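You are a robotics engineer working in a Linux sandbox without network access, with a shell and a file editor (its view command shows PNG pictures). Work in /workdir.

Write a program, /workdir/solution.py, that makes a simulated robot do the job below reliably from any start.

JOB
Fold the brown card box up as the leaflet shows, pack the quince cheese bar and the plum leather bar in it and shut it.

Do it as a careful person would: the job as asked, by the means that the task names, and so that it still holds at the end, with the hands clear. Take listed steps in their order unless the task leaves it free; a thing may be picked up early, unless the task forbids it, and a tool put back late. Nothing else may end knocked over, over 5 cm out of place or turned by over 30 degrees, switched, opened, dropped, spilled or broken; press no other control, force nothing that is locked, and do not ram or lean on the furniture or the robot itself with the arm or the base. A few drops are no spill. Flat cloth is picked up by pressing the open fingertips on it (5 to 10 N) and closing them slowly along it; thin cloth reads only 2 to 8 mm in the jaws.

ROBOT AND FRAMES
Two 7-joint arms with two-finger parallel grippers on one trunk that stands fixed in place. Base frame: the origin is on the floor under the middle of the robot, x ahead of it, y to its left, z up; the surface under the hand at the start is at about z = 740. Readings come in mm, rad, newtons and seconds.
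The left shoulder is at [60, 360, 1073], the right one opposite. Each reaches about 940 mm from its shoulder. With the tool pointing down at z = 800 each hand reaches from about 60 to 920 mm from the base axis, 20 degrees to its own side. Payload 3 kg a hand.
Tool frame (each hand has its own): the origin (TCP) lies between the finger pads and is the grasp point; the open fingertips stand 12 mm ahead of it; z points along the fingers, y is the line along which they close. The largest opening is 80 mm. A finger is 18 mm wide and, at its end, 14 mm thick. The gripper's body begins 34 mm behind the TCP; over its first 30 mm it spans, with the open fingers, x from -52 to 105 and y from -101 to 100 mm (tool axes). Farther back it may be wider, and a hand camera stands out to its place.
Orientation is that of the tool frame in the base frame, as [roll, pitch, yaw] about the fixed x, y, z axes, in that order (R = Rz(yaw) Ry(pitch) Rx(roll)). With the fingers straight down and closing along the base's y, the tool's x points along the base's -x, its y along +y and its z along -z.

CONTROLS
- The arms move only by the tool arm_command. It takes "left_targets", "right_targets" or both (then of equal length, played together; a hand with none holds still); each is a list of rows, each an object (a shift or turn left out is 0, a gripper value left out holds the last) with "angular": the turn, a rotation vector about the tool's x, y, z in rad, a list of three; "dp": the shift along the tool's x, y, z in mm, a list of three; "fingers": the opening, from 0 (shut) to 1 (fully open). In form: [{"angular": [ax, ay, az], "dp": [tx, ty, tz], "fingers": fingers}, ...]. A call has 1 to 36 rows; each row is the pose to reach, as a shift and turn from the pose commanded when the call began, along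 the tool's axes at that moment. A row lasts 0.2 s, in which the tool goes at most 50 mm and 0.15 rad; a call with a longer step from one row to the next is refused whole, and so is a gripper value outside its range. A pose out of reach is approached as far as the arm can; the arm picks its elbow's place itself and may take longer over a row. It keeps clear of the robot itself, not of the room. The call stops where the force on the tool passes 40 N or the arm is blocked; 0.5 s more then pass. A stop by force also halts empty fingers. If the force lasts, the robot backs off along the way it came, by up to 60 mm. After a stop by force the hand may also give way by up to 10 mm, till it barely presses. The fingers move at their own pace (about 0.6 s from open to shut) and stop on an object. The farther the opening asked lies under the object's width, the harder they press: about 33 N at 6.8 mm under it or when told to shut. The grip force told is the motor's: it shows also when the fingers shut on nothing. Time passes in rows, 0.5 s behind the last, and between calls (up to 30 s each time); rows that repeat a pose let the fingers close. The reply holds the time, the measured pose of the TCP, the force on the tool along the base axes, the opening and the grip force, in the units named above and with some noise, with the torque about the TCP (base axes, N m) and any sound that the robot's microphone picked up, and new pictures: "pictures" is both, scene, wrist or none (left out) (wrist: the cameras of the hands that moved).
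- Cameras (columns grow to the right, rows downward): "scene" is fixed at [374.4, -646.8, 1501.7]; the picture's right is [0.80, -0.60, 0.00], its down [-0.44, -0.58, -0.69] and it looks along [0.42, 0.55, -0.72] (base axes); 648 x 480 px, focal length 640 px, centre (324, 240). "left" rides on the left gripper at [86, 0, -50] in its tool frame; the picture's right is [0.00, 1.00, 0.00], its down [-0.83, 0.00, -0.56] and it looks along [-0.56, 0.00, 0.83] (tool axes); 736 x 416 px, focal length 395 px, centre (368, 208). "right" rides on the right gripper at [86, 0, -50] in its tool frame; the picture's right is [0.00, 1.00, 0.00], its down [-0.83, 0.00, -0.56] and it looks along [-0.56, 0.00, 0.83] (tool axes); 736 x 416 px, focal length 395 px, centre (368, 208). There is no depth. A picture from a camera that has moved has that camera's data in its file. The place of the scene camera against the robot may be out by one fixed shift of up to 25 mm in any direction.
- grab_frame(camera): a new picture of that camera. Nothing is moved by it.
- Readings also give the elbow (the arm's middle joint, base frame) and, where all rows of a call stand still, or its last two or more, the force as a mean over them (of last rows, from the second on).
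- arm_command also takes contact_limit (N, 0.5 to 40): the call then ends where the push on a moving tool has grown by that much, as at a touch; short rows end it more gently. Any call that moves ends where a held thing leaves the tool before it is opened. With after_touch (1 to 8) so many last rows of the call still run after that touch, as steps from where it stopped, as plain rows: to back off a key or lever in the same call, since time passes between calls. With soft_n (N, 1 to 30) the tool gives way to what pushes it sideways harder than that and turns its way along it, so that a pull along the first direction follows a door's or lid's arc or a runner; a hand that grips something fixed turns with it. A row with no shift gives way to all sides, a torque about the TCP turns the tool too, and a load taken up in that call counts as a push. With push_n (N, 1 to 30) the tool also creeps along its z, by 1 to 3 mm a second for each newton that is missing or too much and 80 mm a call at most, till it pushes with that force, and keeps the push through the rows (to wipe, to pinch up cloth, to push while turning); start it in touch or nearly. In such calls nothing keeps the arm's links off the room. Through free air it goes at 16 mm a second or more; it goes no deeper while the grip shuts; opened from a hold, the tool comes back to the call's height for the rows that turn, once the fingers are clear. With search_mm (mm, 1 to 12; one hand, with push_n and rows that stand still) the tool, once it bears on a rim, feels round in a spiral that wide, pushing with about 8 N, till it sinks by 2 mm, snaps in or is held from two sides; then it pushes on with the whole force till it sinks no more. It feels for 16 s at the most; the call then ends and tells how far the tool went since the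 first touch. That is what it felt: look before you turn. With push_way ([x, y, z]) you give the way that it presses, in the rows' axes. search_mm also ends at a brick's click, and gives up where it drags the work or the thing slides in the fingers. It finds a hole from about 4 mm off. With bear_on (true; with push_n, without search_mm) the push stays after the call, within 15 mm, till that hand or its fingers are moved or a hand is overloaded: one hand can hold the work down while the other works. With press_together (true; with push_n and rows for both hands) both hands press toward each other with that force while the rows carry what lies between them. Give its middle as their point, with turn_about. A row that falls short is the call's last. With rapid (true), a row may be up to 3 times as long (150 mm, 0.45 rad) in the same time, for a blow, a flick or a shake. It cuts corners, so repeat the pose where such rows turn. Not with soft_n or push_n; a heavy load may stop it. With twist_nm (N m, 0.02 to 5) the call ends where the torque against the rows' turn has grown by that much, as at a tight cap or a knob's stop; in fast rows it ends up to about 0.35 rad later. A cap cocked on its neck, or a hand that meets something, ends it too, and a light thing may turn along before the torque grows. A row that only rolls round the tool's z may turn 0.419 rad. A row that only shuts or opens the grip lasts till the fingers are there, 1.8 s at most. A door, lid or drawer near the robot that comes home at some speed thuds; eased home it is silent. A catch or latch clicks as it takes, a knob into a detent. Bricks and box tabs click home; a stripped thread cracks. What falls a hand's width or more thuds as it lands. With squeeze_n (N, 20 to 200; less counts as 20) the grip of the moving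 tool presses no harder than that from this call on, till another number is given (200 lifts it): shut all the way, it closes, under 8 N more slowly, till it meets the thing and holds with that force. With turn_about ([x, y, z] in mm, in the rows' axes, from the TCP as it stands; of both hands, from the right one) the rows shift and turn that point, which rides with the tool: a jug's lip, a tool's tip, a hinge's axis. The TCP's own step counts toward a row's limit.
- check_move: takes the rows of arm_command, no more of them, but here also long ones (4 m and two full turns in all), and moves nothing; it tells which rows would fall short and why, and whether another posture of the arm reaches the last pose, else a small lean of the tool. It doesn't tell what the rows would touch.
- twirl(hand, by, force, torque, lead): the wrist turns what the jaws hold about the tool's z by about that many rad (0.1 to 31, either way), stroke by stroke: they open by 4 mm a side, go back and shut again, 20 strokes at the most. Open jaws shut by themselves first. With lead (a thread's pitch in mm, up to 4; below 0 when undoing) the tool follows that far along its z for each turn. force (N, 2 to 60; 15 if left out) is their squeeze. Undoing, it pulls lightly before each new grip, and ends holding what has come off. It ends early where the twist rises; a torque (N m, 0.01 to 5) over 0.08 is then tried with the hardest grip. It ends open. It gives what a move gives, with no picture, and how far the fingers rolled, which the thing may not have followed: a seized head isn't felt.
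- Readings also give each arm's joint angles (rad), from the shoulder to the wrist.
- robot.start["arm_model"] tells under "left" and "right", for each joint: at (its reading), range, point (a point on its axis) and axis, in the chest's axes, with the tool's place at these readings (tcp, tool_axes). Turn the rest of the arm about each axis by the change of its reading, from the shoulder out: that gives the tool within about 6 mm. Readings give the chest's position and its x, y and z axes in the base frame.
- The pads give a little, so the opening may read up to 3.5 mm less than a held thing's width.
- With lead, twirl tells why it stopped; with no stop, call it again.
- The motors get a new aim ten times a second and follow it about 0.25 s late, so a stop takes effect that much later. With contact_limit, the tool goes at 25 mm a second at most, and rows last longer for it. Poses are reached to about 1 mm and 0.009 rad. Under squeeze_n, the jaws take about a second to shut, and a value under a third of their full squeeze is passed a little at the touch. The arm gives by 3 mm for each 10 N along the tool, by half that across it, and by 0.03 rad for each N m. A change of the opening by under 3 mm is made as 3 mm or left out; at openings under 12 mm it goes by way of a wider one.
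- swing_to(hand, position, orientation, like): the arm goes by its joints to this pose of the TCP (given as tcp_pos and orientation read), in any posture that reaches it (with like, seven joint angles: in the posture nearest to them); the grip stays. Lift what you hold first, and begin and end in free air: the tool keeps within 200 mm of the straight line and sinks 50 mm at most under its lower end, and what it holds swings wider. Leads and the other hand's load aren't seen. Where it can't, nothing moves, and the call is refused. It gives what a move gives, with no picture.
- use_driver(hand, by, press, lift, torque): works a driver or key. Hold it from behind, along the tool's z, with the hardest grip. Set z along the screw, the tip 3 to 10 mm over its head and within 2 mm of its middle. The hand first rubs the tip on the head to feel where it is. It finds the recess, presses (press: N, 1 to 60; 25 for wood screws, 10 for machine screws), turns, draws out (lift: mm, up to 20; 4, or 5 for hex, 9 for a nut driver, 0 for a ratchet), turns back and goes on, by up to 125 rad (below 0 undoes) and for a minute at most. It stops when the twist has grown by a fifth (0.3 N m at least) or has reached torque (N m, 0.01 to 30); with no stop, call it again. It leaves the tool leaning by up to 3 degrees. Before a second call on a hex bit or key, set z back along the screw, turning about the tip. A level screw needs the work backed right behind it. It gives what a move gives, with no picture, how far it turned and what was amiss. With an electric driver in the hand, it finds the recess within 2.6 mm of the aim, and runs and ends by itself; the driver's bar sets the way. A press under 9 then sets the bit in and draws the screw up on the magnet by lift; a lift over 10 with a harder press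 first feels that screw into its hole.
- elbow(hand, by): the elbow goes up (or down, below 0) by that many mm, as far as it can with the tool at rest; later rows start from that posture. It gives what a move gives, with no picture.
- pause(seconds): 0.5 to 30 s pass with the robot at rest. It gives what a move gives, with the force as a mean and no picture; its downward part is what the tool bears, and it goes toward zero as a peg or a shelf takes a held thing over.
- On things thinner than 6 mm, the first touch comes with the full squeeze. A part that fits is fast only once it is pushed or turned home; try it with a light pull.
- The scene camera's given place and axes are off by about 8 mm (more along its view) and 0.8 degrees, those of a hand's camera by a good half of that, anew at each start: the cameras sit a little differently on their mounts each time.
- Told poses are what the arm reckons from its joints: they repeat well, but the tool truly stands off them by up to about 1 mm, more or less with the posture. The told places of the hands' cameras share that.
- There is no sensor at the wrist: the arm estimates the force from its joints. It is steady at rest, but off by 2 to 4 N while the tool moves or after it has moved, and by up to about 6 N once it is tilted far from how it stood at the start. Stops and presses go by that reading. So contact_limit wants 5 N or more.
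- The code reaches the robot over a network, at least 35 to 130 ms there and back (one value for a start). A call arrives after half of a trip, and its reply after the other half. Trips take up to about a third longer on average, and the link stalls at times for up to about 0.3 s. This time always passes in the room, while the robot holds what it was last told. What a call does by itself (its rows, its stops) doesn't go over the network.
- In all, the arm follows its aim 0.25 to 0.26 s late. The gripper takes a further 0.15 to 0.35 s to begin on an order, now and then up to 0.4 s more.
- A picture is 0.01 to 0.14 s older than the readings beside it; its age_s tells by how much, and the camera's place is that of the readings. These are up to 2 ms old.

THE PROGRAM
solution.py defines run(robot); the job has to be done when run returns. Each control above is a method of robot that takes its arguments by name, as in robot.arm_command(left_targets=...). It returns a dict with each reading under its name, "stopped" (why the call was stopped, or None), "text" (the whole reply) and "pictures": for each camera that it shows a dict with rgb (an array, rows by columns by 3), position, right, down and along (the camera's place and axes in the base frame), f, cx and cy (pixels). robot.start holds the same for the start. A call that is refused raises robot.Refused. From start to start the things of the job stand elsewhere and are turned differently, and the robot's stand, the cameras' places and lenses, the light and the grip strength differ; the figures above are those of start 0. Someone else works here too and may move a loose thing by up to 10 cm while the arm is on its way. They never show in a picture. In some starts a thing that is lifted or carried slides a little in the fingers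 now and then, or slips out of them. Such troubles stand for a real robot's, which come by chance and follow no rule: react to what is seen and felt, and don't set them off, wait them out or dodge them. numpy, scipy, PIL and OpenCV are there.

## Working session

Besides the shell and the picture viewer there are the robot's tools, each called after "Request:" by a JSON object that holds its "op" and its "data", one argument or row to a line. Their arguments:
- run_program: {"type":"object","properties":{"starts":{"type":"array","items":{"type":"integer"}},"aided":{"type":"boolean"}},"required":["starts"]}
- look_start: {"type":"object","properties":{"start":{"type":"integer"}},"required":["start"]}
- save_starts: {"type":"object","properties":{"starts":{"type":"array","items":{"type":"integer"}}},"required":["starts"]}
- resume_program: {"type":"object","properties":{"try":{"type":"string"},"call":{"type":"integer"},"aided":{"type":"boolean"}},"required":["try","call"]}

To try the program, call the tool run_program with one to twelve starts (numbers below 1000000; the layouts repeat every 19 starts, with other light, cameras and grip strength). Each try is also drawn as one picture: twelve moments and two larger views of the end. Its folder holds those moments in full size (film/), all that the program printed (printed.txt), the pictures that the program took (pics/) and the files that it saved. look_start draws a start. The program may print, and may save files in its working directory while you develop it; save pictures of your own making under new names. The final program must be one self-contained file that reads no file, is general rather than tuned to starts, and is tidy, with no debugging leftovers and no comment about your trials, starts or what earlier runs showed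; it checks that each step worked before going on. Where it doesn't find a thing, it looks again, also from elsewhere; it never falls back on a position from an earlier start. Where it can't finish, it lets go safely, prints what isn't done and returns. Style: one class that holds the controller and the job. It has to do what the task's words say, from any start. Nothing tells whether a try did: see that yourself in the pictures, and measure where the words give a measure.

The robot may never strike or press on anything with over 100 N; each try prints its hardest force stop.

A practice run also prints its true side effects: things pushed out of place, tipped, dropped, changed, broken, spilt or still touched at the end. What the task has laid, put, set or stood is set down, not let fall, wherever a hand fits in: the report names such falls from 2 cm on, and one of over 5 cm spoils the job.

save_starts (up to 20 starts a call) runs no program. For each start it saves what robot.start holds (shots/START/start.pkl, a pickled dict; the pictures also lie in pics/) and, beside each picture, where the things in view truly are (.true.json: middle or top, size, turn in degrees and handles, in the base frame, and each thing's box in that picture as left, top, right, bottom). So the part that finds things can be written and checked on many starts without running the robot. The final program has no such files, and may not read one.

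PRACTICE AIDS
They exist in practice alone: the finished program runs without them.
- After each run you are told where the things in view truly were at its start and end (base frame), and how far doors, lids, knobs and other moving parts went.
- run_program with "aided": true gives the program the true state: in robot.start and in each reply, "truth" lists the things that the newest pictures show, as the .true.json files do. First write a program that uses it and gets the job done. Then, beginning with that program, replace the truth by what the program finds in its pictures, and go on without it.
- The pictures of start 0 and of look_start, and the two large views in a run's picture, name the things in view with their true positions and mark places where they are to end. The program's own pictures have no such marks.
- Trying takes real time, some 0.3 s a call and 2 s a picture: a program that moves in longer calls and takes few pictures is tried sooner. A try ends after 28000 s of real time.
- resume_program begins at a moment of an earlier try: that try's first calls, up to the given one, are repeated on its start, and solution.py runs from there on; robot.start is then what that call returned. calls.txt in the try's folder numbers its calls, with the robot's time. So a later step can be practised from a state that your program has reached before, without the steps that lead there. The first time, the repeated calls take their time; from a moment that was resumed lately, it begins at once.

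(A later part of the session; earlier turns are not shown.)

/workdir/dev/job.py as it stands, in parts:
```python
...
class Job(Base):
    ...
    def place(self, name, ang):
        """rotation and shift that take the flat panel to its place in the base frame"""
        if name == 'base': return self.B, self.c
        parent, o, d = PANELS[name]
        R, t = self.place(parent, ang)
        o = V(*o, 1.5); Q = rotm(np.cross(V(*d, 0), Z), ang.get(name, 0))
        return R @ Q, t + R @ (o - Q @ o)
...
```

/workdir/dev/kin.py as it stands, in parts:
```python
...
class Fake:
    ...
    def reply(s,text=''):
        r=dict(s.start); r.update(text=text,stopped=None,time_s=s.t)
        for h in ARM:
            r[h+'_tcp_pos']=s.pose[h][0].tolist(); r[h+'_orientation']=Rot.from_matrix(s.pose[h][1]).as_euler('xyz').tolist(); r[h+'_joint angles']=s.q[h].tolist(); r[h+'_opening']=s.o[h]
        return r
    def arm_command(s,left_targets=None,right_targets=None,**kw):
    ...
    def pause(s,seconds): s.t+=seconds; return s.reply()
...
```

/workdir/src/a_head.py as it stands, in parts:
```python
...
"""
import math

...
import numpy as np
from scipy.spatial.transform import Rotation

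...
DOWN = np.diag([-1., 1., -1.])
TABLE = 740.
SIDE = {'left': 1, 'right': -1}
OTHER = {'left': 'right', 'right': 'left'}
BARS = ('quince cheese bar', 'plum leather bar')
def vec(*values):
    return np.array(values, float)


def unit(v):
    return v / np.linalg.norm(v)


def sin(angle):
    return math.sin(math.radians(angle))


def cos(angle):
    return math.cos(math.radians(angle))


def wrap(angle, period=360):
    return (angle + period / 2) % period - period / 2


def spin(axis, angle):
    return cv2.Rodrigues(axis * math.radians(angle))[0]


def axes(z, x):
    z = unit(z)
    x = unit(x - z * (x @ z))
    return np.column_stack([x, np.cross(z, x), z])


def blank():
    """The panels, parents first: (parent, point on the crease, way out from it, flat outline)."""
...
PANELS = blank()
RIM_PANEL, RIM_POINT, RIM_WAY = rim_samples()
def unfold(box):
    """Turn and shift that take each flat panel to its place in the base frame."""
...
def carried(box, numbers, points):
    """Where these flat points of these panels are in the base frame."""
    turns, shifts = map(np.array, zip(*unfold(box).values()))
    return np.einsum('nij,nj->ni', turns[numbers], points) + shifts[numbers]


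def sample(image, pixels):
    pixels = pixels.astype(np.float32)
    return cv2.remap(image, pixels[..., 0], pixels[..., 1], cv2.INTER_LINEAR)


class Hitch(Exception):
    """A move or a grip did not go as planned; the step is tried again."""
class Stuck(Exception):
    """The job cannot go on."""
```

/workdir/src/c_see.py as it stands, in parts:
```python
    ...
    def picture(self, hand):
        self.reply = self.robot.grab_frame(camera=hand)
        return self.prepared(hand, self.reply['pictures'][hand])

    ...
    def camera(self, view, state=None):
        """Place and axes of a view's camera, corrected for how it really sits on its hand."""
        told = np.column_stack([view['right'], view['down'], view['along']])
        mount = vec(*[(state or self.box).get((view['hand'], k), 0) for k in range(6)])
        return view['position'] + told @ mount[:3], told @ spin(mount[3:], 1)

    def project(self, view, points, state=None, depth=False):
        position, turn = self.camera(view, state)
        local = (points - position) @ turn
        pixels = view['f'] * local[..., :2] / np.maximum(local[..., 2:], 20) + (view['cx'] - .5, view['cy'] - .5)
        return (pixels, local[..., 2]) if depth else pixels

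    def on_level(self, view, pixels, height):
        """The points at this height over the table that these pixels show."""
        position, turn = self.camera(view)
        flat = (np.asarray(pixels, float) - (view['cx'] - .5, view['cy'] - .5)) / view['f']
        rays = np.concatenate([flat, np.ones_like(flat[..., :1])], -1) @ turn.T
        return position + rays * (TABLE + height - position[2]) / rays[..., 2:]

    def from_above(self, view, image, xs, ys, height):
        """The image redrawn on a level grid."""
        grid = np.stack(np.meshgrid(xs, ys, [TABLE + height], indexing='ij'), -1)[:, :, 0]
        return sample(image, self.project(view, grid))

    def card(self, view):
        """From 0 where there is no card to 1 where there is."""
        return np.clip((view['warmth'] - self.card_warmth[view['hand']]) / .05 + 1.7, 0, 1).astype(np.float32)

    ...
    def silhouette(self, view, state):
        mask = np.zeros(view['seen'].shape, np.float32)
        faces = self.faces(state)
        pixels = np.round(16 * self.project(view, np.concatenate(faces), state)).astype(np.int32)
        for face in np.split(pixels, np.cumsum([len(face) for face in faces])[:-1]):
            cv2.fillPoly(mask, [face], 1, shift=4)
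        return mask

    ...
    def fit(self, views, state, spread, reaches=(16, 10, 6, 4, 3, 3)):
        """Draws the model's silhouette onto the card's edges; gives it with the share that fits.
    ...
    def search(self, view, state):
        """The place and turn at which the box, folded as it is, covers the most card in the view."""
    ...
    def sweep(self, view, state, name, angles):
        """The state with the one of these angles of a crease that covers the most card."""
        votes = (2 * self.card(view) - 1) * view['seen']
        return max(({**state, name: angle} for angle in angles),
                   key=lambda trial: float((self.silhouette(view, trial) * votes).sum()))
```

View /workdir/pics/a.png

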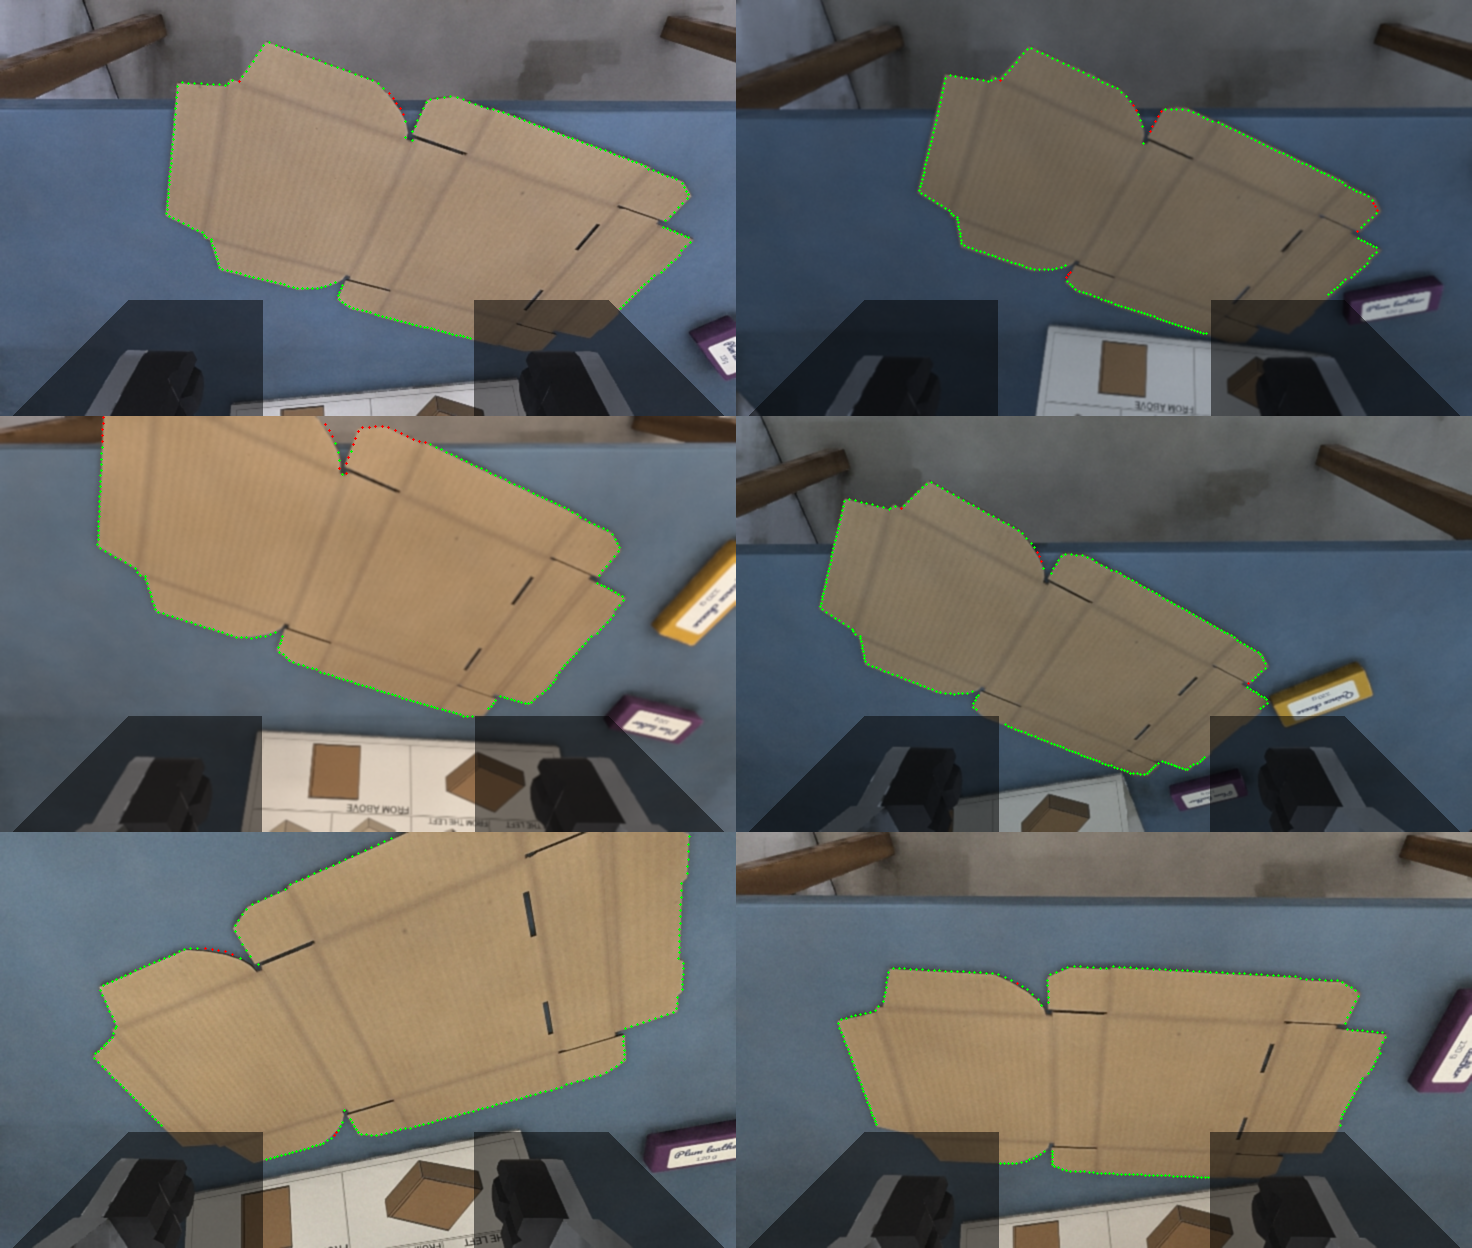

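```bash
cd /workdir; sed -i 's/self\.box/self.state/g' src/c_see.py dev/vt.py; sed -i 's/j\.box/j.state/g' dev/vt.py; sed -i 's/^import math$/import math\nimport re/' src/a_head.py
cat > src/b_move.py <<'EOF'

class BoxPacker:
    def __init__(self, robot):
        self.robot, self.reply = robot, robot.start
        self.aim = {hand: self.measured(hand) for hand in SIDE}
        self.state = {}         # the box's x, y and yaw, its creases' angles, the cameras' mounting errors
        self.card_warmth = {hand: .11 for hand in SIDE}
        self.edge = self.table_end = None
        self.bars = {}          # x, y, yaw and level of each bar when it was last seen
        self.locked = False

    # ------------------------------------------------------------------ moving

    def measured(self, hand):
        return (vec(*self.reply[hand + '_tcp_pos']),
                Rotation.from_euler('xyz', self.reply[hand + '_orientation']).as_matrix())

    def opening(self, hand):
        return self.reply[hand + '_opening']

    def wait(self, seconds):
        self.reply = self.robot.pause(seconds=seconds)

    def move(self, hand, *poses, stride=45, **options):
        """Takes the hand through these poses in straight lines."""
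        rows, (start, start_turn) = [], self.aim[hand]
        for position, turn, opening in poses:
            swing = Rotation.from_matrix(start_turn.T @ turn).as_rotvec()
            count = math.ceil(max(np.linalg.norm(position - start) / stride, np.linalg.norm(swing) / .145, 1))
            rows += [(start + (position - start) * k / count,
                      start_turn @ Rotation.from_rotvec(swing * k / count).as_matrix(), opening)
                     for k in range(1, count + 1)]
            start, start_turn = position, turn
        while rows:
            rows = rows[self.send(hand, rows[:36], options):]
        if np.linalg.norm(self.measured(hand)[0] - start) > 12:
            self.aim[hand] = self.measured(hand)
            raise Hitch(f'the {hand} hand fell short')

    def send(self, hand, rows, options):
        """One call of the arm; tells how many of the rows are done."""
        start, start_turn = self.aim[hand]
        targets = [{'dp': (start_turn.T @ (position - start)).tolist(),
                    'angular': Rotation.from_matrix(start_turn.T @ turn).as_rotvec().tolist(),
                    **({} if opening is None else {'fingers': min(max(opening / 80, 0), 1)})}
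                   for position, turn, opening in rows]
        try:
            self.reply = self.robot.arm_command(**{hand + '_targets': targets}, **options)
        except self.robot.Refused as refusal:
            raise Hitch(f'a move of the {hand} hand was refused: {refusal}')
        stopped = self.reply['stopped']
        if not stopped:
            self.aim[hand] = rows[-1][:2]
            return len(rows)
        self.aim[hand] = self.measured(hand)
        row = re.search(r'row (\d+)', stopped)
        if row and 'left the tool' in stopped and 'squeeze_n' not in options:
            return int(row[1]) - 1
        raise Hitch(f'the {hand} hand was stopped: {stopped}')

    @staticmethod
    def lean_and_heading(hand, turn):
        """Splits a tool orientation; the heading is counted within the range of that hand's wrist."""
        axis = np.cross(-Z, turn[:, 2])
        size = np.linalg.norm(axis)
        lean = axis / max(size, 1e-9) * math.atan2(size, -turn[2, 2])
        x = Rotation.from_rotvec(-lean).apply(turn[:, 0])
        middle = -65 * SIDE[hand]
        return lean, wrap(math.degrees(math.atan2(-x[1], -x[0])) - middle) + middle

    def over(self, hand, pose, clear):
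        """The way to a pose: up to that height over the table, across, and down."""
        (start, start_turn), (end, end_turn, opening) = self.aim[hand], pose
        start, end = (vec(*p[:2], max(p[2], TABLE + clear)) for p in (start, end))
        (lean, heading), (end_lean, end_heading) = (self.lean_and_heading(hand, t) for t in (start_turn, end_turn))
        swing = np.linalg.norm(end_lean - lean) + math.radians(abs(end_heading - heading))
        count = math.ceil(max(np.linalg.norm(end - start) / 44, swing / .14, 1))
        way = [(start, start_turn, None)]
        for t in np.linspace(0, 1, count + 1)[1:]:
            turn = Rotation.from_rotvec(lean + (end_lean - lean) * t).as_matrix()
            way.append((start + (end - start) * t, turn @ spin(Z, heading + (end_heading - heading) * t) @ DOWN, opening))
        return way + [pose]

    def hover(self, hand, position, camera_side):
        """Brings the open hand to rest, pointing down, high over the table."""
        pose = position, axes(-Z, camera_side), 80
        here, turn = self.aim[hand]
        if np.linalg.norm(here - position) > 12 or abs(turn - pose[1]).max() > .06 or self.opening(hand) < 78:
            self.move(hand, *self.over(hand, pose, 170), pose)
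            self.aim[hand] = self.measured(hand)

    def rest(self, hand):
        self.hover(hand, vec(540, 420 * SIDE[hand], TABLE + 260), Y * SIDE[hand])

    def raised(self, hand, by, opening=None):
        position, turn = self.aim[hand]
        return position + Z * by, turn, opening

    def withdraw(self):
        """Both hands let go and draw back along their fingers."""
        for hand in SIDE:
            position, turn = self.aim[hand]
            if position[2] < TABLE + 220:
                try:
                    opened = position, turn, max(self.opening(hand) + 6, 40)
                    self.move(hand, opened, opened, opened, (position - 60 * turn[:, 2], turn, None))
                except Hitch as trouble:
                    print('While letting go,', trouble)

    def pinch(self, hand, pose):
        """Shuts the fingers at this pose and makes sure that they hold card."""
        self.move(hand, (*pose[:2], 0), squeeze_n=200)
        self.check_pinch(hand)

    def check_pinch(self, hand):
        if not 1 < self.opening(hand) < 6:
            raise Hitch(f'the {hand} hand has no hold of the card')

    @staticmethod
    def reach(hand, point):
        """The level line from that hand's shoulder to a point."""
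        return vec(point[0] - 60, point[1] - 360 * SIDE[hand], 0)

    # ------------------------------------------------------------------ poses on the box

    def at(self, point, fingers, camera_side, opening=None, panel='base', angles=None):
        """The pose with the fingertips at a point of a panel, all given as on the flat blank."""
        turn, shift = unfold({key: self.state[key] for key in ('x', 'y', 'yaw')} | (angles or {}))[panel]
        tool = turn @ axes(fingers, camera_side)
        return shift + turn @ vec(*point) - 12 * tool[:, 2], tool, opening

    def own_end(self, hand):
        """1 if the box's front is on that hand's side, -1 if its lid is."""
        return SIDE[hand] * (1 if cos(self.state['yaw']) > 0 else -1)

    def near_side(self):
        """The sign of the box's x on the side next to the robot."""
        return -self.own_end('left')
EOF
cat > src/d_find.py <<'EOF'

    def locate(self, view, loose):
        """The state that fits the view best, with the share of the outline that fits.

        loose names the creases whose angles are open, each with its least and greatest angle.
        """
        def settle(state):
            spread = {'x': 8, 'y': 8, 'yaw': 3} | {name: 1.5 for name in PANELS if state.get(name, 0) > 5}
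            state = self.fit([view], state, spread | dict.fromkeys(loose, 1.5), (16, 10, 6))[0]
            for name, (least, most) in loose.items():
                state = self.sweep(view, state, name, np.arange(least, most + 1, 3.))
            return self.fit([view], state, spread | dict.fromkeys(loose, 8), (8, 5, 4, 3, 3))

        found = settle(self.state)
        if found[1] < .8:
            found = max(found, settle(self.search(view, self.state)), key=lambda pair: pair[1])
        return found

    def look(self, hand, back, loose=None, across=0, height=230):
        """Finds the box with the camera standing `back` from its middle, on that hand's side."""
        for _ in range(6):
            own = self.own_end(hand)
            position, turn, _ = self.at((across, own * (back - 86), height - 12), -Z, own * Y)
            line = self.reach(hand, position)
            self.hover(hand, position - unit(line) * max(0, np.linalg.norm(line) - 770), turn[:, 0])
            view = self.picture(hand)
            state, share = self.locate(view, loose or {})
            moved = math.hypot(state['x'] - self.state['x'], state['y'] - self.state['y'])
            moved += 3 * abs(wrap(state['yaw'] - self.state['yaw']))
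            if share > .65:
                self.state = state
                if moved < 30:
                    return view
            else:
                height, back = min(height + 60, 380), back + 50
        raise Stuck('the box cannot be made out')

    def ear_angle(self, view, ear):
        """An ear stands against other card, so its angle is read from the shading at its cut rim."""
        grey = np.log(view['rgb'].sum(2) + 25)
        rim = RIM_PANEL == list(PANELS).index(ear)
        rim &= (abs(RIM_POINT[:, 0]) > 100) & (abs(RIM_POINT[:, 1]) > 95)

        def contrast(angle):
            pixels, ahead = (self.project(view, carried(self.state | {ear: angle}, RIM_PANEL[rim],
                                                        RIM_POINT[rim] + 1.5 * Z + step)) for step in (0, RIM_WAY[rim]))
            along = (ahead - pixels) / np.linalg.norm(ahead - pixels, axis=1, keepdims=True)
            line = pixels[:, None] + (along[:, ::-1] * (1, -1))[:, None] * np.arange(-4, 5)[:, None]
            steps = abs(np.diff(sample(grey, line), axis=1)).sum(1)
            return np.sqrt(steps * sample(view['seen'], line).min(1)).mean()

        return max(np.arange(0, 120.), key=contrast)

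    def survey(self):
        """Finds the flat blank and the table's edges; the blank's views also calibrate both cameras."""
        self.rest('left')
        self.hover('right', vec(540, -280, TABLE + 330), -X)
        views = [self.picture('right')]
        middle = self.on_level(views[0], (views[0]['cx'], views[0]['cy']), 0)
        self.state = self.search(views[0], {'x': middle[0], 'y': middle[1]})
        y = min(max(self.state['y'], -350), -80)
        for hand, position, side in (('right', (670, y + 130), Y), ('right', (670, y - 250), -Y),
                                     ('left', (660, y + 190), Y), ('left', (560, y + 170), -X)):
            if hand == 'left':
                self.rest('right')
            self.hover(hand, vec(*position, TABLE + 290), side)
            views.append(self.picture(hand))
        spread = {'x': 20, 'y': 20, 'yaw': 5} | {(hand, k): 4 if k < 3 else .5 for hand in SIDE for k in range(6)}
        state = self.fit(views, self.state, spread, (24, 20, 16, 10, 6))[0]
        for hand in SIDE:
            self.card_warmth[hand] = np.median(np.concatenate(
                [view['warmth'][self.silhouette(view, state) * view['seen'] > 0] for view in views if view['hand'] == hand]))
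        self.state = self.fit(views, state, spread, (10, 6, 4, 3, 3))[0]
        if min(self.fit([view], self.state, {'x': 1e-3}, (3,))[1] for view in views) < .7:
            raise Hitch('the views of the blank do not agree')
        self.hover('left', vec(580, 230, TABLE + 330), -X)
        views.append(self.picture('left'))
        self.edge = self.table_edge(views[1:4], np.arange(700, 400., -1), np.arange(-600, 200., 4), 0)
        self.table_end = self.table_edge(views[-1:], np.arange(self.edge + 20, self.edge + 330, 4), np.arange(250, 650.), 1)
        for name in BARS:
            sightings = [bar for view in views if (bar := self.spot_bar(view, name))]
            if sightings:
                self.bars[name] = min(sightings, key=lambda bar: bar['misfit'])

    def table_edge(self, views, xs, ys, axis):
        """Where the blue top ends, going along the grid's xs (axis 0) or ys (axis 1)."""
        votes = 0
        for view in views:
            clear = view['seen'] * (1 - cv2.dilate(self.silhouette(view, self.state), np.ones((9, 9))))
            blue = (view['warmth'] < self.card_warmth[view['hand']] - .165).astype(np.float32)
            clear, blue = (np.moveaxis(self.from_above(view, image, xs, ys, 0), axis, 0) for image in (clear, blue))
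            votes = votes + (clear[:-8] * clear[8:] * blue[:-8] * (1 - blue[8:])).sum(1)
        return float((xs, ys)[axis][4 + np.convolve(votes, np.ones(7), 'same').argmax()])

    def spot_bar(self, view, name):
        """Fits a bar's outline to the patch of its colour; misfit tells how well, in pixels."""
        red, green, blue = np.moveaxis(view['rgb'], 2, 0)
        if name == BARS[0]:
            colour = (view['warmth'] > self.card_warmth[view['hand']] + .055) & (green > .68 * red)
        else:
            colour = (red + blue) / 2 - green > .05 * (red + green + blue + 25)
        colour = cv2.morphologyEx((colour & (view['seen'] > 0)).astype(np.uint8), cv2.MORPH_OPEN, np.ones((3, 3)))
        colour = cv2.morphologyEx(colour, cv2.MORPH_CLOSE, np.ones((7, 7)))
        ways = vec(*[(cos(a), sin(a)) for a in range(0, 360, 5)])
        corners = vec(*[(x, y, z) for x in (-54, 54) for y in (-23, 23) for z in (1.5, 18.5)])
        found = []
        for outline in cv2.findContours(colour, cv2.RETR_EXTERNAL, cv2.CHAIN_APPROX_NONE)[0]:
            hull = cv2.convexHull(outline)[:, 0]
            (x, y), size, yaw = cv2.minAreaRect(self.on_level(view, hull, 12)[:, :2].astype(np.float32))
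            if not (1500 < size[0] * size[1] < 14000 and self.edge < x < self.edge + 520 and y < self.table_end):
                continue

            def misses(bar):
                pixels = self.project(view, corners @ spin(Z, bar[2]).T + vec(bar[0], bar[1], TABLE + 1))
                return (pixels @ ways.T).max(0) - (hull @ ways.T).max(0) - .5

            result = least_squares(misses, (x, y, yaw + 90 * (size[1] > size[0])), loss='soft_l1')
            found.append(dict(zip(('x', 'y', 'yaw'), result.x), misfit=result.fun.std()))
        return min(found, key=lambda bar: bar['misfit'], default=None)

    def find_bar(self, name):
        """Looks at a bar from close by, searching the table where it is not at its last place."""
        places = [(self.edge + dx, y) for y in (250, 50, -150) for dx in (100, 300)]
        for _ in range(10):
            last = self.bars.pop(name, None)
            if not last and not places:
                break
            target = vec(*((last['x'], last['y']) if last else places.pop(0)), 0)
            hand = 'left' if np.linalg.norm(self.reach('left', target)) < 900 else 'right'
            line = self.reach(hand, target)
            self.rest(OTHER[hand])
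            back = max(50 if last else 90, np.linalg.norm(line) - 750)
            self.hover(hand, target - unit(line) * back + Z * (TABLE + (210 if last else 320)), -line)
            bar = self.spot_bar(self.picture(hand), name)
            if bar:
                self.bars[name] = bar
                if math.dist(target[:2], (bar['x'], bar['y'])) < (50 if bar['misfit'] < 2.5 else 15):
                    return bar
        raise Stuck(f'the {name} cannot be found')
EOF
sed -i 's/^from scipy.spatial.transform import Rotation/from scipy.optimize import least_squares\nfrom scipy.spatial.transform import Rotation/' src/a_head.py
python3 --version; grep -h "left the tool" -r runs/*/printed.txt runs/*/calls.txt | sort | uniq -c | sort -rn | head -5 | cut -c1-250
```

```text
Python 3.13.15
      4    (left the tool)
      1    stopped: stopped in row 6 (right hand): the held thing left the tool; the commanded pose is now the
```

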